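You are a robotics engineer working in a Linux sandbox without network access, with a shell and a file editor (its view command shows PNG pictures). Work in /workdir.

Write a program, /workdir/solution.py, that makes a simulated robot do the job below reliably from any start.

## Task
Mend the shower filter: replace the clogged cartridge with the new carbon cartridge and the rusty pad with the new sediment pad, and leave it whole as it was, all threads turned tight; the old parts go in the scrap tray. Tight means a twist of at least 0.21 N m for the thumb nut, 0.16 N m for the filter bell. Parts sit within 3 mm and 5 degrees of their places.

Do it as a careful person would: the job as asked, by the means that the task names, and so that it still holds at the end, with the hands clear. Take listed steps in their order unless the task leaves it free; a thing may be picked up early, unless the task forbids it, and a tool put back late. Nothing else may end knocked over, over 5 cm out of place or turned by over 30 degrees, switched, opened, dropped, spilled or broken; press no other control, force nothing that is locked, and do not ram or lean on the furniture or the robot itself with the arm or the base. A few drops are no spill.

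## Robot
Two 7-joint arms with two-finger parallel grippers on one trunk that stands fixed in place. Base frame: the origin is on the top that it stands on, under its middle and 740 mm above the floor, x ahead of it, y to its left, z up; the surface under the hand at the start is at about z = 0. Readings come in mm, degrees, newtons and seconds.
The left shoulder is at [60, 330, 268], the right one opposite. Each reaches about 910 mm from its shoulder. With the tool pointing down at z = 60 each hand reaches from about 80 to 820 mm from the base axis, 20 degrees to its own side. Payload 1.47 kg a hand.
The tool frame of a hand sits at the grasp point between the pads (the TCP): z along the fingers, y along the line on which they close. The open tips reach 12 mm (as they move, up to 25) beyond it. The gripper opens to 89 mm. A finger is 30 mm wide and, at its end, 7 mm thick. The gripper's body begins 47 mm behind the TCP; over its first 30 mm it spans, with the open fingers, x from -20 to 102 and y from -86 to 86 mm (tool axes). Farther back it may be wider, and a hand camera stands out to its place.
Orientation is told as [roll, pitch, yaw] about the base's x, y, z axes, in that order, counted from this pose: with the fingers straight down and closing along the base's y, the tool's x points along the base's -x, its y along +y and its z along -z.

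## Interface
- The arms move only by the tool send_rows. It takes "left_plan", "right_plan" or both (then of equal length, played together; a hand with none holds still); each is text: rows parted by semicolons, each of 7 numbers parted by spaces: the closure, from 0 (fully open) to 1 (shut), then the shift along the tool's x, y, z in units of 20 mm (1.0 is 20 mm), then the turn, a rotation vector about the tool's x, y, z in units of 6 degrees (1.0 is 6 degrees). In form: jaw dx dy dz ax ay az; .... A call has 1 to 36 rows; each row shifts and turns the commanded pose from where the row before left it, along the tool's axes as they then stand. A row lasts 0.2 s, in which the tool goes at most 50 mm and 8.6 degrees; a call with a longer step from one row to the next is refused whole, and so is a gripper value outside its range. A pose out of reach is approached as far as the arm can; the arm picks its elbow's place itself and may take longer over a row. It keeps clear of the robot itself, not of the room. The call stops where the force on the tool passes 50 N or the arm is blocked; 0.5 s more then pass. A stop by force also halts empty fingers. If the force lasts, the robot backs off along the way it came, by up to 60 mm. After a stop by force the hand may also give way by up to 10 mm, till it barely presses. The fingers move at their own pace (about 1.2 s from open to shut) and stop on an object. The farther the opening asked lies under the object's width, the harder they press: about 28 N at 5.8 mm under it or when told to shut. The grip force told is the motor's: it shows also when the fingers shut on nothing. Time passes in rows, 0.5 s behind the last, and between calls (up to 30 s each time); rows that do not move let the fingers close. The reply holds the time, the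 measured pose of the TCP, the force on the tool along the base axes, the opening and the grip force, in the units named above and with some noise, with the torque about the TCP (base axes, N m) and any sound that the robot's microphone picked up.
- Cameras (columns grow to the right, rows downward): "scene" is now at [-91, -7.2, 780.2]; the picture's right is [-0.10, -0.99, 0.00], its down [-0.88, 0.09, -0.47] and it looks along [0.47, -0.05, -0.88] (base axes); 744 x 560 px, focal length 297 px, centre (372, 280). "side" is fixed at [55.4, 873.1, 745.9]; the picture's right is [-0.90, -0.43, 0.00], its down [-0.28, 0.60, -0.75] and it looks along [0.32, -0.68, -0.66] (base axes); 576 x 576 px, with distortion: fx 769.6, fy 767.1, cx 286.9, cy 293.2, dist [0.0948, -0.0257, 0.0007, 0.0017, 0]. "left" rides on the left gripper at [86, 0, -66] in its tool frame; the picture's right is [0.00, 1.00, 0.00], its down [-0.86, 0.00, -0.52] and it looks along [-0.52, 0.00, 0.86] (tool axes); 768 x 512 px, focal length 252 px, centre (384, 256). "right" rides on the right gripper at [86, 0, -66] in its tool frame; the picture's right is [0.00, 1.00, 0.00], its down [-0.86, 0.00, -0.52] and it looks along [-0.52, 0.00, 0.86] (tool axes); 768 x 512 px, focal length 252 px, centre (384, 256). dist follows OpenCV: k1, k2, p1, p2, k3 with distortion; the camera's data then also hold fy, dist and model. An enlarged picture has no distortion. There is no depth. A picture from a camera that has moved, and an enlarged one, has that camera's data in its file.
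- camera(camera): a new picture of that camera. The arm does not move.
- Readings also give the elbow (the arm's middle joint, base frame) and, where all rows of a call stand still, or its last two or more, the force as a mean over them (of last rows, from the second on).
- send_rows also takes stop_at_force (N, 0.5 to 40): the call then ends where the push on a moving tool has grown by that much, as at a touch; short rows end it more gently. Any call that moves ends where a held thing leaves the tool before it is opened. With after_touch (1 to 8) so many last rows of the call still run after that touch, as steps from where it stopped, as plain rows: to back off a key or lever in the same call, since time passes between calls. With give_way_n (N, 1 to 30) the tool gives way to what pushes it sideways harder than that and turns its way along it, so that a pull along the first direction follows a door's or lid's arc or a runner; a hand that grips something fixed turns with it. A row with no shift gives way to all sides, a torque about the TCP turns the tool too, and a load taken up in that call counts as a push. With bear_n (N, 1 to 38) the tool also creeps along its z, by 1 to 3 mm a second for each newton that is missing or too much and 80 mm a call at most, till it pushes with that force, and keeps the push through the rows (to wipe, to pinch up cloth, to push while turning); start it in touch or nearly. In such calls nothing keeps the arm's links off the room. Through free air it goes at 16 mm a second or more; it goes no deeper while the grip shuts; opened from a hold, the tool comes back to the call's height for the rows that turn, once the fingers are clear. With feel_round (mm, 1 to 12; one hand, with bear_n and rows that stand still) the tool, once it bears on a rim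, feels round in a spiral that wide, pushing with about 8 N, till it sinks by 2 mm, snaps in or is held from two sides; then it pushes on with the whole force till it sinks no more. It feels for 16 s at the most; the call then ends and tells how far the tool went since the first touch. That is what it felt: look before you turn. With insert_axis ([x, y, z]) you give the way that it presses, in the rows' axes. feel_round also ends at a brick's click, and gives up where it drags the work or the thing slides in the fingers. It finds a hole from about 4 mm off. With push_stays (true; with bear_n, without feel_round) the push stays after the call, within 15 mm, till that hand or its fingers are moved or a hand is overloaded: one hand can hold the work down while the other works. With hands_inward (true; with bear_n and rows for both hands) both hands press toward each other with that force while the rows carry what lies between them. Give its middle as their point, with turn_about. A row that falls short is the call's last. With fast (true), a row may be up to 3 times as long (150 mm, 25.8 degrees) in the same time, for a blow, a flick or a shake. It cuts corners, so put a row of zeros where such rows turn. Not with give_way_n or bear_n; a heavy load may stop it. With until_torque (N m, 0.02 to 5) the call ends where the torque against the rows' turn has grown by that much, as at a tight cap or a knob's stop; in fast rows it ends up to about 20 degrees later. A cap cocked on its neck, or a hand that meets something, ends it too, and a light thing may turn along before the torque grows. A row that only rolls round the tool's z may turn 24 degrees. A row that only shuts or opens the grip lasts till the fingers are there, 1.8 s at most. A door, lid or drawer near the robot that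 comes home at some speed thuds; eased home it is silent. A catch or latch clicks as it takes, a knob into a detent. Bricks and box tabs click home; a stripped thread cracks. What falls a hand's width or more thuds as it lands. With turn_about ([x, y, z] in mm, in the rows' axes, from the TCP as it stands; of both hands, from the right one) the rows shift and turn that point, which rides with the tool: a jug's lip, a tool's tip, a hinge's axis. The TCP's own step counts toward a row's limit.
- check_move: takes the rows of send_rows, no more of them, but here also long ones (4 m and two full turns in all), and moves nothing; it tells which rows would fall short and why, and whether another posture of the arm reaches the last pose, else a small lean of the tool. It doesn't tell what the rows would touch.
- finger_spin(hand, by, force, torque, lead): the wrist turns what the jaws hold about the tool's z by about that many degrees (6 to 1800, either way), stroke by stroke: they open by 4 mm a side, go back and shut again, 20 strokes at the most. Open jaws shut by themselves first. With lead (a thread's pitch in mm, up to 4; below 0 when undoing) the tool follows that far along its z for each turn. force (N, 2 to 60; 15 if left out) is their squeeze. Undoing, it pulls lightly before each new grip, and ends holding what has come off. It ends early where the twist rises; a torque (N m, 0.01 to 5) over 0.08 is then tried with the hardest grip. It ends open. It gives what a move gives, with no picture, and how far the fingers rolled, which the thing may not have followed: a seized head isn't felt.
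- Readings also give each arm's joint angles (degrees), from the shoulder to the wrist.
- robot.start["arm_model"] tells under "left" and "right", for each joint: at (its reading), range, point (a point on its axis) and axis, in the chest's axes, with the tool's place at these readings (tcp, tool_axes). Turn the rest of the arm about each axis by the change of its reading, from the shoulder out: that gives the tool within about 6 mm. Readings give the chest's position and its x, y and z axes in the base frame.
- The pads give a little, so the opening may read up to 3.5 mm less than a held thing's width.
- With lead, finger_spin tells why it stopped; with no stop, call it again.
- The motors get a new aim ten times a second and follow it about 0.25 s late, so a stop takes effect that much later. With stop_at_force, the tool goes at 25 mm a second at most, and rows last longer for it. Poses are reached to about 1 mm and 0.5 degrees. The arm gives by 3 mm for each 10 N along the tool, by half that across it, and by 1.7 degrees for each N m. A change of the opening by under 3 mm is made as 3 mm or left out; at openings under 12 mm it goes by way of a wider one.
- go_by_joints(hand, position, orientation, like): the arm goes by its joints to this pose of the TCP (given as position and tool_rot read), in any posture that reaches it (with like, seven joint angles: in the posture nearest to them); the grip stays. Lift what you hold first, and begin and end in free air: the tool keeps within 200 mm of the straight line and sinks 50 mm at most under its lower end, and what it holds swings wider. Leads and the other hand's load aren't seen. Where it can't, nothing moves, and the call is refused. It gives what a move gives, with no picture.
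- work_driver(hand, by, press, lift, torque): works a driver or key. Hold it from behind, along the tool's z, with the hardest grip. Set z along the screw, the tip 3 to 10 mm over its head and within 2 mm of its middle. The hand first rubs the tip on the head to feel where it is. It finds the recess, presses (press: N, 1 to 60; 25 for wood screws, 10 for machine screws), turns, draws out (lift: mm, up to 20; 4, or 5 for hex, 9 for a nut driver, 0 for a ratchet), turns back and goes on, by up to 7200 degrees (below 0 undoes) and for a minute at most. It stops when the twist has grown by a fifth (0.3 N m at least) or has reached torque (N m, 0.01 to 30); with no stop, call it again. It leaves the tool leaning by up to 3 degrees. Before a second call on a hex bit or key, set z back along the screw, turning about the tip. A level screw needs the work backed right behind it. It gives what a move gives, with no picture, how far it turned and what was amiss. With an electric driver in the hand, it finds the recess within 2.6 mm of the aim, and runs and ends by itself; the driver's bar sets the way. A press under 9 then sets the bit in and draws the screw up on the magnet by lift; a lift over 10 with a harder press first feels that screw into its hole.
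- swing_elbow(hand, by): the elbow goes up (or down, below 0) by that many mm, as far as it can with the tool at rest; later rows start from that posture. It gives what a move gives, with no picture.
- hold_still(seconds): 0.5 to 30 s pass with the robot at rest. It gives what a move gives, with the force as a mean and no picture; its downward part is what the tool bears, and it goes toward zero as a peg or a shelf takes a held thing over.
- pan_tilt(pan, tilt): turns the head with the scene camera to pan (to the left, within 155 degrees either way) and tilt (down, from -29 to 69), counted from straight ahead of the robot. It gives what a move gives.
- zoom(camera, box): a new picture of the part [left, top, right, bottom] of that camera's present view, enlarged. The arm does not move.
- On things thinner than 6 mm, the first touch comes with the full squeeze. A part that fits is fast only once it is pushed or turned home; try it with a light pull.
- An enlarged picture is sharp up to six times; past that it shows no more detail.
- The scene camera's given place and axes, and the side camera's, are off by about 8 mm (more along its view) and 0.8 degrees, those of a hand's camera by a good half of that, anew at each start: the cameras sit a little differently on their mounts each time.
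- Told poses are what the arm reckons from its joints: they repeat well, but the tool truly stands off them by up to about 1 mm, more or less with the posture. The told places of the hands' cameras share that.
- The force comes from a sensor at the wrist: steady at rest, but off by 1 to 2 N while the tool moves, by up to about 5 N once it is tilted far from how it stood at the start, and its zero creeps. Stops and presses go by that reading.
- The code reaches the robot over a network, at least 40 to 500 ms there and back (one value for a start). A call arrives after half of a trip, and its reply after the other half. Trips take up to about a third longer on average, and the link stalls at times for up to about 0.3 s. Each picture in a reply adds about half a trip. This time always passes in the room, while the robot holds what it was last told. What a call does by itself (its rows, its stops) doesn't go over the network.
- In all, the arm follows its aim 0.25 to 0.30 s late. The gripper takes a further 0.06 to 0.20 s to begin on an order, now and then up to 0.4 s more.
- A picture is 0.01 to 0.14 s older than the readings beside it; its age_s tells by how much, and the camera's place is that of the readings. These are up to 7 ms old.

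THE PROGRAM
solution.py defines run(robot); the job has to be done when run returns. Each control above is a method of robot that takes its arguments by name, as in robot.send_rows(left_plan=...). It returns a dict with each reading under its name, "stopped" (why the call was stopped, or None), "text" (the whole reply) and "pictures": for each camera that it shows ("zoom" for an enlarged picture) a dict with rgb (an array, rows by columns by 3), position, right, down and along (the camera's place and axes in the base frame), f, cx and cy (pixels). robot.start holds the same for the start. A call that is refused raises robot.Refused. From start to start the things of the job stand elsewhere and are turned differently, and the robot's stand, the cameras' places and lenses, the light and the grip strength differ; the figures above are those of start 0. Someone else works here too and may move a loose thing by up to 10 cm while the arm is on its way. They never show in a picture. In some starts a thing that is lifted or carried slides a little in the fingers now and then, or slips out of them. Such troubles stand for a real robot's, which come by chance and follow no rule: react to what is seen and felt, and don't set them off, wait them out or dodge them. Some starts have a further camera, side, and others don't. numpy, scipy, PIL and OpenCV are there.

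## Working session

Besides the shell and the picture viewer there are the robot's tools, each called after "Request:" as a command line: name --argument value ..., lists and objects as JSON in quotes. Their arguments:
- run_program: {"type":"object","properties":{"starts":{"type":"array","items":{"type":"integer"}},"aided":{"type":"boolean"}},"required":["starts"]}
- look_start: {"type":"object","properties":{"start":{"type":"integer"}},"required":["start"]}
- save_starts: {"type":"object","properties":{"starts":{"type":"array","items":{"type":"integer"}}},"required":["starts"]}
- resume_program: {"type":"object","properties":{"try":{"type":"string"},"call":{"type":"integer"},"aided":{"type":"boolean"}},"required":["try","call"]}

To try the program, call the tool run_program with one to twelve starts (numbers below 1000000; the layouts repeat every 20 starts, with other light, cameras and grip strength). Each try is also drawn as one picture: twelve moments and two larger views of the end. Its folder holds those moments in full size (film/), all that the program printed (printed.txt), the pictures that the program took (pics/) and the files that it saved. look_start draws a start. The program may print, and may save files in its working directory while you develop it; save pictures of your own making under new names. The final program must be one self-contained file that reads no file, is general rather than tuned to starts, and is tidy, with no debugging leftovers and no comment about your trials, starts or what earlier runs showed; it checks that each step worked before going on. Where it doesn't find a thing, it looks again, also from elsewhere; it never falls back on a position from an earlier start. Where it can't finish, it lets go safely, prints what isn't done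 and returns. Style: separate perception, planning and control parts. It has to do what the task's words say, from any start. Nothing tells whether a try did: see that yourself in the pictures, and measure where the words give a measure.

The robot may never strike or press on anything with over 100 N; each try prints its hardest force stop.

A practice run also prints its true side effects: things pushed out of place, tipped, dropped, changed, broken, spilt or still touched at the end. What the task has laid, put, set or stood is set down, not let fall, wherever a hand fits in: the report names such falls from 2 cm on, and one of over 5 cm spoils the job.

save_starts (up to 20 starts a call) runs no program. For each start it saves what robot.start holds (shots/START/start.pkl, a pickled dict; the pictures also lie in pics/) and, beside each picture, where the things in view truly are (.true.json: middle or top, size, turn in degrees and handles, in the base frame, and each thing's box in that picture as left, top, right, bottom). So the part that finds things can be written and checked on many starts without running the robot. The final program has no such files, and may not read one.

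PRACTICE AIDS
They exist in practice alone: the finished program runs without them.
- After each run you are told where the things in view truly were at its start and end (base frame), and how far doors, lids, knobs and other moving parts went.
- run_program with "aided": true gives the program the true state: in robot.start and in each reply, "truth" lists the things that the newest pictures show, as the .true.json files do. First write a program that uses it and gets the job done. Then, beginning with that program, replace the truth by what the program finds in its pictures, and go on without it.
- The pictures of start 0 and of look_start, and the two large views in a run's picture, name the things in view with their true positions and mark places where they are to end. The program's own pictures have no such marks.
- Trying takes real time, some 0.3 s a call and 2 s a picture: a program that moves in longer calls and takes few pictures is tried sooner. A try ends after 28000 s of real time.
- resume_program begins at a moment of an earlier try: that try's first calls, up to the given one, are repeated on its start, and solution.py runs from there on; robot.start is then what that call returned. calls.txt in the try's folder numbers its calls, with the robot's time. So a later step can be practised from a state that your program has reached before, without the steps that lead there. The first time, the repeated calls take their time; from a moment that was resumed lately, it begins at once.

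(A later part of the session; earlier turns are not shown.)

```bash
cd /workdir; cat src/e_control.py
```

```text
# =============================================================================
# Control
# =============================================================================


class Mishap(Exception):
    """A step did not work; it can be tried again."""


class OutOfReach(Mishap):
    """The arm at work cannot get there."""


class Arm:
    """One arm with its gripper and camera."""

    MOST_ROWS = 36
    PARKED = ([250, 600, 440], 30, [40, -55, -42, 101, -39, 120, 20])
    READY = ([300, 100, 400], -44, [44, -20, 0, 108, 0, 91, 0])

    def __init__(self, robot, hand):
        self.robot, self.hand = robot, hand
        self.closure = 0.0
        self.load = self.hold = None    # the part in the fingers, and its pose in the tool's axes
        self.width = 0.0                # of what they were last shut on
        self.mount = self.wood = None
        self.camera = self.picture = None
        self.read(robot.start)

    # ---- readings

    def call(self, control, **arguments):
        try:
            return getattr(self.robot, control)(**arguments)
        except self.robot.Refused as refusal:
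            raise Mishap(f"the robot refused: {refusal}") from refusal

    def read(self, reply):
        def reading(name):
            return reply[f"{self.hand}_{name}"]

        rotation = Rotation.from_euler("xyz", reading("tool_rot"), degrees=True)
        self.pose = Pose(reading("position"), rotation.as_matrix() @ TOOL_DOWN)
        self.opening = reading("grip_width")
        self.torque = reading("ft_torque")[2]

    @property
    def load_pose(self):
        return self.pose @ self.hold

    def is_holding(self):
        return -4.5 < self.opening - self.width < 4

    def look(self):
        """The camera's whole picture."""
        self.send([Pose()])
        self.picture = self.call("camera", camera=self.hand)["pictures"][self.hand]
        self.camera = self.pose.inverse() @ picture_pose(self.picture)
        view = View(self.picture, self.mount or Pose(), self.wood)
        self.wood = view.wood
        return view

    def zoom(self, points, margin):
        """An enlarged picture of the points and so many mm round them."""
        size = np.array(self.picture["rgb"].shape[1::-1])
        local = (self.pose @ self.camera @ (self.mount or Pose())).local(np.atleast_2d(points))
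        scales = self.picture["f"] / np.maximum(local[:, 2:], 20)
        pixels = [self.picture["cx"], self.picture["cy"]] + local[:, :2] * scales
        low, high = (pixels - margin * scales).min(0), (pixels + margin * scales).max(0)
        box = size * np.clip(max((high - low) / size), 1 / 6, 1)
        corner = np.clip((low + high - box) / 2, 0, size - box)
        edges = [int(edge) for edge in (*corner, *(corner + box))]
        reply = self.call("zoom", camera=self.hand, box=edges)
        return View(reply["pictures"]["zoom"], self.mount or Pose(), self.wood)

    # ---- rows

    def plan(self, steps):
        rows = ([self.closure, *(step.p / 20), *(turn_vector(step.R) / 6)] for step in steps)
        return {f"{self.hand}_plan": ";".join(" ".join(f"{v:.4f}" for v in row) for row in rows)}

    def steps(self, poses):
        return [before.inverse() @ after for before, after in zip([self.pose] + poses, poses)]

    def send(self, steps, **options):
        """Play steps in the tool's axes; True if the robot stopped them."""
        for first in range(0, len(steps), self.MOST_ROWS):
            reply = self.call("send_rows", **self.plan(steps[first:first + self.MOST_ROWS]),
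                              **options)
            self.read(reply)
            if self.load and not self.is_holding():
                raise Mishap(f"the {self.load.name} left the fingers")
            if reply["stopped"]:
                return True
            if any("out of reach" in key for key in reply):
                raise OutOfReach("the arm fell short")
        return False

    def reaches(self, poses):
        """How many of the poses the arm would reach, one after the other."""
        reply = self.call("check_move", **self.plan(self.steps(poses)))
        short = re.search(r"\d+", reply.get(f"{self.hand} hand would fall short", ""))
        return int(short.group()) - 1 if short else len(poses)

    def can_follow(self, corners):
        poses = [pose for start, end in zip([self.pose] + corners, corners)
                 for pose in path(self.hand, start, end, stride=400, twist=60)]
        return self.reaches(poses) == len(poses)

    # ---- moves

    def move(self, end):
        """A move through free air."""
        if are_close(self.pose, end, 2, 1):
            return
        if self.send(self.steps(path(self.hand, self.pose, end))):
            raise Mishap("the hand was stopped on its way")

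    def feel_to(self, end, stride=5.0, force=4.0):
        """A slow move that ends at a touch; True if it did."""
        return self.send(self.steps(path(self.hand, self.pose, end, stride)), stop_at_force=force)

    def settle(self, end):
        """Take out what a move has left of its error, and come to rest."""
        for _ in range(3):
            if are_close(self.pose, end, 0.6, 0.35):
                break
            self.send(self.steps(path(self.hand, self.pose, end)) + [Pose()])

    def ease_down(self, height):
        """Press the load down, giving way and then feeling round; True once it is this low."""
        for manner in ({"give_way_n": 1}, {"feel_round": 3}):
            self.send([Pose()] * 20, bear_n=8, **manner)
            if self.load_pose.p[2] <= height:
                return True
        return False

    def roll(self, degrees, step=23.0, **options):
        """Roll about the tool's z; True if the robot stopped it."""
        count = math.ceil(abs(degrees) / step)
        return self.send([Pose(R=turn(UP * degrees / count))] * count, **options)

    def roll_to(self, end):
        degrees = roll_of(self.hand, self.pose) - roll_of(self.hand, end)
        if abs(degrees) > 5 and self.roll(degrees):
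            raise Mishap("the hand was stopped as it turned")
        self.settle(end)

    def go_by_joints(self, posture):
        (x, y, z), facing, joints = posture
        side = SIDE[self.hand]
        self.read(self.call("go_by_joints", hand=self.hand, position=[x, side * y, z],
                            orientation=[0, 0, wrap(side * facing - 180)], like=joints))

    def rise(self, height, force=None):
        """Go up, by feel if a force is given; where the arm falls short, inward as well."""
        for inward in (0, 50):
            end = self.pose.moved(inward * heading(bearing(MIDDLE - self.pose.p)))
            with contextlib.suppress(OutOfReach):
                if self.pose.p[2] > height - 2:
                    return
                if not force and not inward:
                    self.move(end.at_height(height))
                elif self.feel_to(end.at_height(height), force=force or 4):
                    raise Mishap("the hand is held back on its way up")

    # ---- fingers

    def open(self, width):
        self.load = self.hold = None
        closure = max(1 - width / FULL_OPENING, 0)
        if closure != self.closure:
            self.closure = closure
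            self.send([Pose()])

    def grip(self, part, pose):
        """Shut the fingers on the part that stands at this pose."""
        self.width = grip_width(part, pose)
        self.closure = 1 - (self.width - SQUEEZE) / FULL_OPENING
        self.send([Pose()])
        if not self.is_holding():
            raise Mishap(f"the fingers missed the {part.name}")
        self.load, self.hold = part, hold_of(part, self.pose, pose)

    # ---- threads

    def pulls_free(self):
        """Whether the held part comes along with a light pull."""
        start = self.pose.p[2]
        for _ in range(3):
            if self.send([Pose(-UP)] * 5, stop_at_force=4):
                break
            if self.pose.p[2] > start + 3.5:
                return True
        return False

    def spin(self, degrees, step, **options):
        """Roll along a thread, with a light push so that the loose head does not rock."""
        return self.roll(degrees, step, bear_n=4, give_way_n=1, **options)

    def press_and_roll(self, degrees):
        """Roll slowly against a tight thread, with a push that holds the head in its place."""
        self.roll(degrees, step=2, bear_n=8, give_way_n=2)

    def tighten(self, least, zero):
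        """Creep on till the twist has been over the least for some steps; True if it was."""
        twists, steps_over = [0.0, 0.0], 0
        for _ in range(18):
            self.press_and_roll(3)
            twists.append(self.torque - zero)
            steps_over += np.median(twists[-3:]) > least
            if steps_over == 4:
                return True
        return False
```

```bash
cd /workdir; cat src/f_job.py
```

```text
# =============================================================================
# The job
# =============================================================================


class Job:
    """One arm works while the other is parked; they swap where reach calls for it."""

    TRIES = 7

    def __init__(self, robot):
        self.arm, self.idle = Arm(robot, "left"), Arm(robot, "right")
        self.scene = Scene()
        self.tightened = set()
        self.to_do = list(STEPS)

    def run(self):
        try:
            self.persist(self.begin)
            while self.to_do:
                self.persist(lambda: self.bring(*self.to_do[0]))
                self.to_do.pop(0)
            self.survey()
            self.to_do = [step for step in dict(STEPS).items() if not self.is_done(*step)]
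        except Mishap as mishap:
            print(f"Giving up: {mishap}.")
        finally:
            self.let_go()
        for part, goal in self.to_do:
            print(f"Not done: the {part.name} is to go {goal}.")
        if not self.to_do:
            print("The filter is mended and the old parts are in the scrap tray.")

    def persist(self, step):
        """Do a step; after a mishap get clear, look round and do it again."""
        mishap = None
        for _ in range(self.TRIES):
            try:
                if mishap:
                    self.recover(mishap)
                return step()
            except Mishap as another:
                mishap = another
                print(f"Trouble: {mishap}.")
        raise mishap

    def is_done(self, part, goal):
        if goal == ON_FILTER:
            return part in self.scene.stack and (not part.pitch or part in self.tightened)
        pose = self.scene.loose.get(part)
        if pose is None or self.scene.on_stem(pose):
            return False
        return goal == ASIDE or self.scene.in_tray(part, pose)

    def bring(self, part, goal):
        """Take the part to its goal, by way of a new grip where it needs one."""
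        for _ in range(4):
            if not self.is_done(part, goal):
                if not self.arm.load:
                    self.fetch(part, goal)
                self.deliver(goal)
        if not self.is_done(part, goal):
            raise Mishap(f"the {part.name} did not end {goal}")

    # ---- arms

    def begin(self):
        for arm in (self.arm, self.idle):
            arm.rise(420)
        try:
            self.idle.go_by_joints(Arm.PARKED)
        except Mishap:
            self.arm.go_by_joints(Arm.PARKED)
            self.idle.go_by_joints(Arm.PARKED)
        self.arm.go_by_joints(Arm.READY)
        self.survey()

    def swap_arms(self):
        if self.arm.load:
            self.deliver(ASIDE)
        self.arm.rise(400)
        self.arm.go_by_joints(Arm.READY)
        self.arm.go_by_joints(Arm.PARKED)
        self.arm, self.idle = self.idle, self.arm
        self.arm.go_by_joints(Arm.READY)

    def get_clear(self):
        """Let go of what is lost or sits on a thread, and lift the hand."""
        arm, scene, part = self.arm, self.scene, self.arm.load
        if part and not arm.is_holding():
            scene.put(part, None)
            scene.last_slip = arm.load_pose
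            arm.open(FULL_OPENING / 2)
        elif part and part.pitch and scene.on_stem(arm.load_pose):
            if arm.load_pose.p[2] < part.seat + part.thread + 1.5:
                scene.put(part, arm.load_pose)
                arm.open(part.width + PLAY)
        arm.rise(safe_height(scene, arm.pose, arm.load), force=12)

    def recover(self, mishap):
        self.get_clear()
        if isinstance(mishap, OutOfReach):
            self.swap_arms()
        if self.scene.head:
            self.survey()

    def let_go(self):
        """Leave the hand empty and clear of everything."""
        arm = self.arm
        with contextlib.suppress(Mishap):
            self.get_clear()
            if arm.load:
                self.deliver(ASIDE)
        with contextlib.suppress(Mishap):
            if arm.load:
                arm.feel_to(arm.pose.at_height(0))
                arm.open(arm.opening + PLAY)
        with contextlib.suppress(Mishap):
            arm.rise(350)

    def way_to(self, end):
        return way_over(self.scene, self.arm.hand, self.arm.pose, end, self.arm.load)

    def gets_to(self, tool):
        return self.arm.can_follow(self.way_to(stand_off(tool)) + [stand_off(tool), tool])

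    def choose_placing(self, part, now, hold, stop):
        """The best tool pose that the arm gets to for leaving the part, or None."""
        tools = placings(self.scene, self.arm.hand, now, part, hold, stop)
        return next(filter(self.gets_to, tools[:40]), None)

    def choose_grip(self, part, pose, goal):
        """The best grip that the arm gets to, and with which it gets to the part's next stop."""
        useless = []
        for tool in grips(self.scene, self.arm.hand, self.arm.pose, part, pose)[:80]:
            hold = hold_of(part, tool, pose)
            if all(angle(hold.axis, other.axis) > 3 for other in useless) and self.gets_to(tool):
                if self.choose_placing(part, tool, hold, next_stop(part, hold, goal)):
                    return tool
                useless.append(hold)
        raise OutOfReach(f"the {self.arm.hand} arm cannot bring the {part.name} {goal}")

    def travel(self, end):
        arm = self.arm
        for corner in self.way_to(end):
            arm.move(corner)
        if arm.pose.p[2] > end.p[2] + 3 and arm.feel_to(end, stride=20, force=5):
            raise Mishap("something is in the hand's way")
        arm.settle(end)

    def visit(self, poses):
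        """Go to each of these poses that the arm gets to."""
        for pose in poses:
            if self.arm.can_follow(self.way_to(pose)):
                self.travel(pose)
                yield pose

    # ---- looking

    def survey(self):
        """Find all things anew, from further viewpoints while one is missing."""
        arm, scene = self.arm, self.scene
        if not arm.load:
            arm.open(FULL_OPENING)
        if arm.mount is None:
            self.calibrate()
        searches = [self.search_head, self.search_tray]
        searches += [functools.partial(self.search_part, part) for part in scene.loose]
        views = []
        for _ in self.visit(viewpoints(arm.hand)):
            views.append(arm.look())
            searches = [search for search in searches if not search(views[-1])]
            if not searches:
                break
        if searches and scene.bare is None:
            raise Mishap("the tray or a new part is not in sight")
        if not searches and not arm.load:
            self.map_room(views[0])

    def map_room(self, view):
        """Note where there is room to work and to leave things."""
        scene = self.scene
        known = [scene.board] if scene.board else list(filter(None, scene.loose.values()))
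        scene.board = find_board(view, np.mean([pose.p for pose in known or [scene.head]], 0))
        scene.leaflet = find_leaflet(view) or scene.leaflet
        scene.bare, scene.clutter = map_table(view, scene.in_view())

    def calibrate(self):
        """Measure how the camera sits on the hand, by looking at the filter from all round."""
        arm, scene = self.arm, self.scene
        if not any(self.search_head(arm.look()) for _ in self.visit(viewpoints(arm.hand))):
            raise Mishap("the filter is not in sight")
        ends = scene.head([[0, 0, 0], [0, 0, scene.clear_level() - 20]])
        views = [arm.zoom(ends, 75) for _ in self.visit(calibration_poses(arm.hand, scene.head))]
        if len(views) < 4:
            raise OutOfReach(f"the {arm.hand} arm cannot get round the filter")
        arm.mount = calibrate(views, filter_shape(scene.stack), scene.head)
        if arm.mount is None:
            raise Mishap("the pictures of the filter do not agree")

    def search_head(self, view):
        scene = self.scene
        guesses = [(scene.head, 21)] if scene.head else []
        if BELL in scene.stack:
            guesses += [(pose.at_height(0), 21) for pose in sightings(view, BELL, BELL.seat)]
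        guesses += [(scene.head, 111)] if scene.head else []
        for guess, span in guesses:
            head = find_head(self.arm.zoom(guess.p, span + 85), guess.p, span)
            if head:
                scene.head = head
                return True
        return False

    def search_tray(self, view):
        tray = find_tray(view)
        self.scene.tray = tray or self.scene.tray
        return bool(tray)

    def search_part(self, part, view):
        for guess in whereabouts(view, self.scene, part):
            pose = view.shows(guess.p) and self.measure(part, guess)
            if pose:
                self.scene.put(part, pose)
                return True
        return False

    def measure(self, part, guess):
        """A part's pose near the guess, from an enlarged picture, or None."""
        view = self.arm.zoom(guess([[0, 0, 0], [0, 0, part.height]]), part.radius + 22)
        level = upright(*part.middle(guess)[:2], guess.p[2], guess.yaw)
        pose = (measure_part(view, part, [guess] + tipped(part, level, 14, 8), 16)
                or find_toppled(view, part, guess))
        if pose is None or not self.scene.may_rest(part, pose):
            return None
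        return grounded(view, part, pose) if part.lowest(pose) < 0 else pose

    def look_at(self, part, guess):
        pose = self.measure(part, guess)
        self.scene.put(part, pose or guess)
        if pose is None:
            raise Mishap(f"the {part.name} is not where it was expected")
        return pose

    def look_at_load(self):
        """Measure how the part sits in the fingers; False if it cannot be made out."""
        arm, part, guess = self.arm, self.arm.load, self.arm.load_pose
        view = arm.zoom(guess([[0, 0, -8], [0, 0, part.height]]), part.radius + 12)
        guesses = slipped(part, guess, arm.pose.R[:, 1])
        pose = measure_part(view, part, guesses, 12, guess.axis, least_tilt=3)
        if pose:
            arm.hold = arm.pose.inverse() @ pose
        return bool(pose)

    def look_at_goal(self, goal):
        """Measure the filter or the tray anew; True if it is much where it was thought."""
        arm, scene = self.arm, self.scene
        if goal == ASIDE:
            return True
        if goal == IN_TRAY:
            old, new = scene.tray, measure_tray(arm.zoom(scene.tray.p, 120), scene.tray)
            scene.tray = new or old
        else:
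            view = arm.zoom(scene.head([[0, 0, 0], [0, 0, STEM_TOP]]), 60)
            old, new = scene.head, measure_head(view, scene.stack, scene.head)
            scene.head = new or old
        if new is None:
            raise Mishap(f"the place {goal} is not where it was")
        return flat_distance(old.p, new.p) < 10

    # ---- taking and leaving

    def fetch(self, part, goal):
        """Take the part from wherever it is and lift it clear."""
        arm, scene = self.arm, self.scene
        pose = scene.pose_of(part)
        if pose is None:
            raise Mishap(f"the {part.name} is not in sight")
        tool = self.choose_grip(part, pose, goal)
        for _ in range(3):
            arm.open(grip_width(part, pose) + PLAY)
            self.travel(stand_off(tool))
            pose = self.look_at(part, pose)
            tool = self.choose_grip(part, pose, goal)
            if are_close(arm.pose, stand_off(tool), 12, 20):
                break
        else:
            raise Mishap(f"the {part.name} cannot be made out")
        arm.settle(stand_off(tool))
        if arm.feel_to(tool):
            raise Mishap(f"the fingers met something at the {part.name}")
        arm.settle(tool)
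        if part.pitch and scene.on_stem(pose):
            self.unscrew(part, tool, pose)
        else:
            arm.grip(part, pose)
        scene.remove(part)
        arm.rise(safe_height(scene, tool, part), force=8 if scene.on_stem(pose) else None)

    def deliver(self, goal):
        """Leave the load at its goal, or aside if it sits badly in the fingers."""
        stop, place = self.carry(goal)
        if stop == ON_FILTER:
            self.fit()
        else:
            self.set_down(place)
        self.release()

    def carry(self, goal):
        """Bring the load over its next stop; give that stop and the load's place there."""
        arm, scene, part = self.arm, self.scene, self.arm.load
        for _ in range(5):
            hold = arm.hold
            stop = next_stop(part, hold, goal)
            tool = self.choose_placing(part, arm.pose, hold, stop)
            if tool is None:
                raise OutOfReach(f"the {arm.hand} arm cannot reach a place {stop}")
            self.travel(hover(scene, tool, part, stop))
            if not self.look_at_goal(stop):
                continue
            if not self.look_at_load() and stop == ON_FILTER:
                goal = ASIDE
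            if next_stop(part, arm.hold, goal) == stop and are_close(hold, arm.hold, 25, 6):
                return stop, tool @ hold
        raise Mishap(f"the {part.name} or its place keeps shifting")

    def lower(self, place, slack):
        """Let the load down till it touches; True if it got within the slack of the place.

        An early touch may come of its having slid in the fingers, so that is looked into.
        """
        arm = self.arm
        tool = placing_at(place, arm.pose, arm.hold)
        if not arm.feel_to(tool.raised(6)):
            arm.feel_to(tool.raised(-6), stride=1.5, force=3)
        if arm.load_pose.p[2] > place.p[2] + slack and not self.look_at_load():
            slack += arm.load.height - arm.load.tips
        return arm.load_pose.p[2] <= place.p[2] + slack

    def set_down(self, place):
        arm = self.arm
        arm.move(placing_at(place, arm.pose, arm.hold).at_height(arm.pose.p[2]))
        if not self.lower(place, slack=6):
            self.scene.shun(place.p)
            raise Mishap(f"something is under the {arm.load.name}")

    def fit(self):
        """Slide the load onto the stem, and screw it on if it has a thread."""
        arm, part = self.arm, self.arm.load
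        place = Pose(self.scene.head(UP * STEM_TOP)).at_height(part.seat + part.thread)
        tool = placing_at(place, arm.pose, arm.hold)
        arm.rise(safe_height(self.scene, tool, part))
        arm.move(tool.at_height(arm.pose.p[2]))
        if part.pitch:
            start, span = self.stroke(part, tool, +1)
            arm.roll_to(start.at_height(arm.pose.p[2]))
        foot = STEM_TOP + 8
        for retry in range(3):
            entry = placing_at(place.at_height(foot), arm.pose, arm.hold)
            arm.move(entry)
            arm.settle(entry)
            if self.lower(place, slack=3) or (retry and arm.ease_down(place.p[2] + 3)):
                break
            foot = arm.load_pose.p[2] + 5
        else:
            raise Mishap(f"the {part.name} catches on its way down")
        if part.pitch:
            self.screw_on(part, span)

    def release(self):
        """Open, draw back, see where the part has come to stand, and rise clear of it."""
        arm, part, pose = self.arm, self.arm.load, self.arm.load_pose
        if SLIGHT_LEAN < pose.tilt < STEEPEST:
            pose = upright(*part.middle(pose)[:2])
        self.scene.put(part, pose)
        arm.open(arm.width + PLAY)
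        arm.move(stand_off(arm.pose))
        arm.send([Pose()])
        self.look_at(part, pose)
        arm.rise(safe_height(self.scene, arm.pose, None))

    # ---- threads

    def stroke(self, part, tool, way):
        """Where the longest roll through this pose begins, and how many degrees it has."""
        arm, limits = self.arm, {}
        for side in (-1, 1):
            tools = rolls_with_room(self.scene, arm.hand, tool, part, side)
            reached = arm.reaches(tools)
            limits[side] = 10 * max(reached - 1 - (reached < len(tools)), 0)
        if sum(limits.values()) < 110:
            raise OutOfReach(f"the {arm.hand} arm cannot turn the {part.name}")
        return rolled(tool, -way * limits[-way]), sum(limits.values())

    def unscrew(self, part, tool, pose):
        """Undo the part stroke by stroke, and end holding it."""
        arm = self.arm
        self.tightened.discard(part)
        start, span = self.stroke(part, tool, -1)
        lead = part.pitch * span / 360
        for number in range(math.ceil(part.thread / lead) + 4):
            risen = min(number * lead, part.seat + part.thread - pose.p[2])
            arm.roll_to(start.raised(risen))
            arm.grip(part, pose.raised(risen))
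            loosening = 0 if number else 40
            if loosening:
                if pose.p[2] > part.seat + 2 and arm.pulls_free():
                    return
                arm.press_and_roll(-loosening)
            arm.spin(loosening - span, step=20)
            if arm.pulls_free():
                return
            arm.open(part.width + PLAY)
        raise Mishap(f"the {part.name} does not come off")

    def screw_on(self, part, span):
        """Catch the thread, run the part down and tighten it; end holding it."""
        arm, seat = self.arm, self.scene.seat_of(part)
        start = tool_down(seat.p + UP * (part.tips + tip_reach(part.width)), azimuth(arm.pose))
        arm.roll(span, step=16, bear_n=4, until_torque=0.1,
                 turn_about=[*map(float, arm.hold.p[:2]), 0.0])
        if arm.pulls_free():
            raise Mishap(f"the {part.name} did not catch its thread")
        height, run = part.thread, span - 45
        for _ in range(math.ceil(360 * part.thread / part.pitch / run) + 3):
            turned = roll_of(arm.hand, start) - roll_of(arm.hand, arm.pose)
            height = max(height - part.pitch * turned / 360, 0)
            arm.open(part.width + PLAY)
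            arm.roll_to(start.raised(height))
            zero = arm.torque
            arm.grip(part, seat.raised(height))
            step = 10 if height > 0.6 * part.thread else 4
            if arm.spin(run, step, until_torque=0.1) and arm.tighten(part.tight, zero):
                self.tightened.add(part)
                return
        raise Mishap(f"the {part.name} does not get tight")


def run(robot):
    Job(robot).run()
```

```bash
cd /workdir; cat dev/x_edge.py; cat dev/tail.py | head -120; for d in runs/037*; do echo == $d; grep -n "Trouble\|^EDGE\|Giving" $d/log.txt | cut -c1-160; done
```

```text
# stand each small part on its edge just before it is needed
def _on_edge(job, part, rng):
    arm, sc = job.arm, job.scene; pose = sc.loose[part]
    kinds = [g for g, c in tip_grips(part, 45, (3,)) if angle(g.axis, -UP) > 40 and g.axis[0] < 0]
    opts = [(pose @ upright(0, 0, yaw=s) @ g, 0) for g in kinds for s in range(0, 360, 15)]
    tool = next(filter(job.gets_to, ranked(sc, arm.hand, arm.pose, opts, part, part.width, False, 8)[:30]), None)
    if tool is None: log('EDGE no lean grip', part.name); return
    arm.open(part.width + PLAY); job.travel(stand_off(tool)); new = job.look_at(part, pose); tool = tool.moved(part.middle(new) - part.middle(pose))
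    arm.settle(stand_off(tool)); arm.feel_to(tool); arm.settle(tool); arm.grip(part, new); sc.remove(part); arm.rise(220)
    opts = []
    for p, c in free_spots(sc, arm.hand, part):
        for w in range(0, 360, 30):
            t = tool_down(p, w) @ Pose(R=turn([0, 45 if arm.hold.axis[0] < 0 else -45, 0]))
            t = min((t, tool_down(p, w) @ Pose(R=turn([0, -45 if arm.hold.axis[0] < 0 else 45, 0]))), key=lambda t: -(t @ arm.hold).tilt)
            t = t.moved(p - part.middle(t @ arm.hold)); t = t.raised(2 - min(part.lowest(t @ arm.hold), t(hand_points(part.width))[:, 2].min())); opts.append((t, c + rng.uniform(0, 80)))
    tool = next(filter(job.gets_to, ranked(sc, arm.hand, arm.pose, opts, part, part.width, False)[:30]), None)
    if tool is None: log('EDGE no place', part.name); return
    job.travel(tool.raised(15)); arm.feel_to(tool.raised(-2), 1.5, 3); sc.last_slip = arm.load_pose; sc.put(part, None)
    arm.open(part.width + PLAY); arm.rise(300); job.survey(); T = _TRUTH[part.name]
    log('EDGE', part.name, T['centre'], 'tilt', T['tilt'], 'seen', sc.loose[part] and round(sc.loose[part].tilt), 'call', _CTX['n']); _dump(job)
def main(job, spy):
    rng = np.random.default_rng(int(spy.start['left_position'][0] * 10)); done = set(); bring = job.bring
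    def wrapped(part, goal):
        if goal == ON_FILTER and part not in (BELL, NEW_CARTRIDGE) and part not in done:
            done.add(part); _on_edge(job, part, rng)
        return bring(part, goal)
    job.bring = wrapped; job.run()
    log('EDGE end', [(n[:9], _TRUTH[n]['centre'][2], _TRUTH[n]['tilt']) for n in _PARTS])


# ============================ dev tail ============================
import json, pickle, builtins, time, traceback, base64
_LOG = open('log.txt', 'w', buffering=1); _META = []; _TRUTH = {}; _CTX = {'tag': ''}
def log(*a): _LOG.write(' '.join(str(x) for x in a) + '\n')
def print(*a): log('PRINT', *a); builtins.print(*a)
def _r(x, n=1): return str(np.round(np.asarray(x, float), n).tolist()).replace(' ', '')
def _who():
    return '/'.join(f.name for f in traceback.extract_stack() if f.name not in ('<module>', '<lambda>', '<genexpr>', '<listcomp>', 'run', 'persist', 'bring', 'call', 'send', 'f', '_who', 'main', 'wrapped', '_step') and f.filename == __file__)[-44:]
class Spy:
    def __init__(s, robot):
        s.r = robot; s.start = robot.start; s.Refused = robot.Refused; s.n = 0; s.last = robot.start; s.upd(robot.start)
    def upd(s, r):
        if 'left_position' in r: s.last = r
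        if 'truth' in r:
            for t in r['truth']: _TRUTH[t['name']] = dict(t, n=s.n)
    def __getattr__(s, name):
        def f(**k):
            s.n += 1; _CTX['n'] = s.n
            h = k.get('hand') or k.get('camera') or ('left' if 'left_plan' in k else 'right')
            try: r = getattr(s.r, name)(**k)
            except s.r.Refused as e: log(s.n, 'REFUSED', name, e, k); s.n -= 1; raise
            s.upd(r)
            if name in ('camera', 'zoom'):
                a = _CTX['job'].arm; m = a.mount or Pose()
                _META.append(dict(n=s.n, tag=_who(), hand=h, p=s.last[h + '_position'], r=s.last[h + '_tool_rot'], w=s.last[h + '_grip_width'], load=a.load and a.load.name,
                                  mount=[*m.p, *turn_vector(m.R)], wood=None if a.wood is None else a.wood.tolist(), stack=[p.name for p in _CTX['job'].scene.stack], truth={k: v for k, v in _TRUTH.items() if v['n'] == s.n}))
                json.dump(_META, open('meta.json', 'w')); log(s.n, name, _who())
            elif name == 'check_move':
                t = r.get(h + ' hand would fall short', '')
                if t: log(s.n, 'check', _who(), t[:110])
            else:
                st = r['stopped'] or ''; ex = [a for a in r if 'out of reach' in a or 'sound' in a or 'heard' in a]
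                log(f"{s.n} {_who()} t={r['t']} {h[0]} p={_r(r[h+'_position'])} r={_r(r[h+'_tool_rot'])} F={_r(r[h+'_contact_force'])} Tz={r[h+'_ft_torque'][2]} j7={r[h+'_joint angles'][6]:.0f} w={r[h+'_grip_width']}/{r[h+'_grip_force']:.0f}", ('STOP ' + st[:130]) if st else '', [(a, str(r[a])[:80]) for a in ex] or '')
            return r
        return f
def _err(name, p):
    t = _TRUTH.get(name)
    return f"err {_r(p - t['centre'])} Ttilt {t['tilt']} Tyaw {t['yaw']}" + ('' if t['n'] == _CTX['n'] else ' (old)') if t else ''
def _note(**k):
    if _META: _META[-1].setdefault('calls', []).append(k); json.dump(_META, open('meta.json', 'w'))
def _pl(p): return None if p is None else [*p.p, *turn_vector(p.R)]
_bf = best_fit
def best_fit(*a, **k):
    f = _bf(*a, **k); _CTX['fit'] = f; return f
_mp = measure_part
def measure_part(view, part, guesses, span, axis=UP, **kw):
    t0 = time.time(); p = _mp(view, part, guesses, span, axis, **kw); f = _CTX['fit']; q = p or f.pose
    inner, outer, height = part.face
    tones = np.median(sample(view.tones, view.project(q(circle((inner + 2 * outer) / 3) + UP * (height - 3)))[None])[0], 0)
    log(f"   PART {part.name} {'ok' if p else 'NONE'} sup {f.support:.2f} foot {_r(q.p)} freez {f.pose.p[2]:.1f} freetilt {angle(f.pose.axis, axis):.1f} tilt {q.tilt:.1f} col {_r(tones, 2)} {_err(part.name, part.middle(q))} {time.time()-t0:.1f}s")
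    _note(fn='part', part=part.name, guess=_pl(guesses[0]), span=span, axis=list(axis), out=_pl(p))
    T = _TRUTH.get(part.name)
    if p is None and CHEAT and T and T['n'] == _CTX['n'] and np.linalg.norm(part.middle(guesses[0]) - T['centre']) < 14 and T['tilt'] < 3:
        log('   CHEAT'); return Pose(np.array(T['centre']) - UP * part.height / 2 + (UP * (part.seat - T['foot_top_z'][0]) if abs(part.seat - T['foot_top_z'][0]) < 1.5 else 0), swing(guesses[0].axis, UP) @ guesses[0].R)
    return p
_ft = find_toppled
def find_toppled(view, part, guess):
    p = _ft(view, part, guess); f = _CTX['fit']
    log(f"   TOPPLED {part.name} {'ok' if p else 'NONE'} sup {f.support:.2f} mid {_r(part.middle(f.pose))} axis {_r(f.pose.axis, 2)} {_err(part.name, part.middle(f.pose))}"); return p
_mh = measure_head
def measure_head(view, stack, guess):
    p = _mh(view, stack, guess); f = _CTX['fit']
    log(f"   HEAD {'ok' if p else 'NONE'} sup {f.support:.2f} p {_r(f.pose.p)} top {_r(f.pose(UP*128))} yaw {f.pose.yaw:.1f} tilt {f.pose.tilt:.2f} {_err('filter head', f.pose(UP*64))}")
    _note(fn='head', guess=_pl(guess), out=_pl(p))
    if p is None and CHEAT: log('   CHEAT'); T = _TRUTH['filter head']; return upright(*T['centre'][:2], 0, T['yaw'])
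    return p
_fh = find_head
def find_head(view, near, span):
    t0 = time.time(); p = _fh(view, near, span); f = _CTX['fit']
    log(f"   FINDHEAD {'ok' if p else 'NONE'} sup {f.support:.2f} p {_r(f.pose.p)} yaw {f.pose.yaw:.1f} {_err('filter head', f.pose(UP*64))} {time.time()-t0:.1f}s"); _note(fn='find_head', near=list(near), span=span); return p
_mt = measure_tray
def measure_tray(view, guess, span=14):
    p = _mt(view, guess, span); f = _CTX['fit']
    log(f"   TRAY {'ok' if p else 'NONE'} sup {f.support:.2f} p {_r(f.pose.p)} yaw {f.pose.yaw:.1f} {_err('scrap tray', f.pose(UP*15))}"); _note(fn='tray', guess=_pl(guess)); return p
_fb = find_board
def find_board(view, near):
    p = _fb(view, near); f = _CTX['fit']
    log(f"   BOARD {'ok' if p else 'NONE'} sup {f.support:.2f} p {_r(f.pose.p)} yaw {f.pose.yaw:.1f} {_err('spares board', f.pose(UP*4))}"); return p
_cal = calibrate
def calibrate(views, shape, guess):
    m = _cal(views, shape, guess); log('   MOUNT', len(views), m and (_r(m.p), _r(turn_vector(m.R), 2))); return m
_bring = Job.bring
def _step(self, part, goal):
    log(f'==== {part.name} -> {goal} (call {_CTX["n"]})'); _dump(self); return _bring(self, part, goal)
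Job.bring = _step
_PARTS = {p.name: p for p in (OLD_CARTRIDGE, NEW_CARTRIDGE, RING, OLD_PAD, NEW_PAD, NUT, BELL)}
def _dump(j):
    sc = j.scene
    def arm(a): return dict(hand=a.hand, closure=a.closure, load=a.load and a.load.name, hold=_pl(a.hold), mount=_pl(a.mount), wood=None if a.wood is None else a.wood.tolist(), camera=_pl(a.camera), picture=a.picture and {k: a.picture[k] for k in ('f', 'cx', 'cy')})
    json.dump(dict(arm=arm(j.arm), idle=arm(j.idle), stack=[p.name for p in sc.stack], loose={p.name: _pl(q) for p, q in sc.loose.items()}, head=_pl(sc.head), tray=_pl(sc.tray), board=_pl(sc.board), leaflet=_pl(sc.leaflet),
                   tightened=[p.name for p in j.tightened], left=len(j.to_do), maps=base64.b64encode(cv2.imencode('.png', np.hstack([sc.bare, sc.clutter]).clip(0, 255).astype(np.uint8))[1]).decode()), open(f'state_{_CTX["n"]}.json', 'w'))
def _load(j, d):
    P = lambda v: None if v is None else Pose(v[:3], turn(v[3:])); sc = j.scene
    if j.arm.hand != d['arm']['hand']: j.arm, j.idle = j.idle, j.arm
    for a, e in ((j.arm, d['arm']), (j.idle, d['idle'])):
        a.closure = e['closure']; a.load = _PARTS.get(e['load']); a.hold = P(e['hold']); a.mount = P(e['mount']); a.wood = None if e['wood'] is None else np.array(e['wood']); a.camera = P(e['camera'])
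        a.picture = e['picture'] and dict(e['picture'], rgb=np.zeros((512, 768, 3)))
    sc.stack = [_PARTS[n] for n in d['stack']]; sc.loose = {_PARTS[n]: P(v) for n, v in d['loose'].items()}
    for k in ('head', 'tray', 'board', 'leaflet'): setattr(sc, k, P(d[k]))
    j.tightened = {_PARTS[n] for n in d['tightened']}; j.to_do = j.to_do[-d['left']:]
    sc.bare, sc.clutter = np.hsplit(cv2.imdecode(np.frombuffer(base64.b64decode(d['maps']), np.uint8), 0).astype(float), 2)
    j.begin = lambda: None
def run(robot):
    _CTX['n'] = 0; spy = Spy(robot); job = _CTX['job'] = Job(spy)
    if STATE: _load(job, STATE)
    try: main(job, spy)
    except Exception: log(traceback.format_exc()); raise
    log('END t', spy.last['t'], 'calls', spy.n)
def main(job, spy): job.run()
== runs/037_start175
232:PRINT Trouble: the thumb nut does not come off.
447:EDGE mineral ring [211.0, 148.0, 24.0] tilt 90 seen 89 call 444
482:PRINT Trouble: the mineral ring is not where it was expected.
613:EDGE new sediment pad [199.0, 101.0, 24.0] tilt 90 seen 89 call 579
716:EDGE thumb nut [229.0, 181.0, 14.0] tilt 90 seen 89 call 677
946:EDGE end [('clogged c', 25.0, 0), ('new carbo', 67.0, 0), ('mineral r', 96.0, 0), ('rusty pad', 10.0, 0), ('new sedim', 110.0, 180), ('thumb nut', 123.0, 0)
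== runs/037_start176
196:PRINT Trouble: the thumb nut left the fingers.
387:EDGE mineral ring [159.0, -25.0, 24.0] tilt 90 seen 88 call 381
533:EDGE new sediment pad [147.0, -143.0, 24.0] tilt 90 seen 0 call 504
542:PRINT Trouble: the new sediment pad is not where it was expected.
595:PRINT Trouble: the new sediment pad is not where it was expected.
652:PRINT Trouble: the new sediment pad is not where it was expected.
709:PRINT Trouble: the new sediment pad is not where it was expected.
744:PRINT Trouble: the left arm cannot bring the new sediment pad on the filter.
806:PRINT Trouble: the right arm cannot bring the new sediment pad on the filter.
831:PRINT Trouble: the left arm cannot bring the new sediment pad on the filter.
832:PRINT Giving up: the left arm cannot bring the new sediment pad on the filter.
836:EDGE end [('clogged c', 25.0, 0), ('new carbo', 67.0, 0), ('mineral r', 96.0, 0), ('rusty pad', 10.0, 0), ('new sedim', 24.0, 90), ('thumb nut', 7.0, 180), 
== runs/037_start177
357:PRINT Trouble: the left arm cannot bring the new carbon cartridge on the filter.
561:PRINT Trouble: something is in the hand's way.
657:PRINT Trouble: something is in the hand's way.
765:EDGE thumb nut [180.0, 174.0, 7.0] tilt 180 seen 0 call 751
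988:EDGE end [('clogged c', 25.0, 0), ('new carbo', 67.0, 0), ('mineral r', 96.0, 0), ('rusty pad', 10.0, 0), ('new sedim', 110.0, 0), ('thumb nut', 123.0, 180)
== runs/037_start178
366:EDGE mineral ring [168.0, 83.0, 24.0] tilt 90 seen 88 call 366
387:PRINT Trouble: the arm fell short.
397:PRINT Trouble: the arm fell short.
548:EDGE new sediment pad [172.0, 47.0, 24.0] tilt 90 seen 89 call 535
668:EDGE thumb nut [160.0, -1.0, 7.0] tilt 180 seen 0 call 640
797:PRINT Trouble: the filter bell left the fingers.
837:PRINT Trouble: the filter bell left the fingers.
998:EDGE end [('clogged c', 25.0, 0), ('new carbo', 67.0, 0), ('mineral r', 96.0, 0), ('rusty pad', 10.0, 0), ('new sedim', 110.0, 0), ('thumb nut', 123.0, 180)
```

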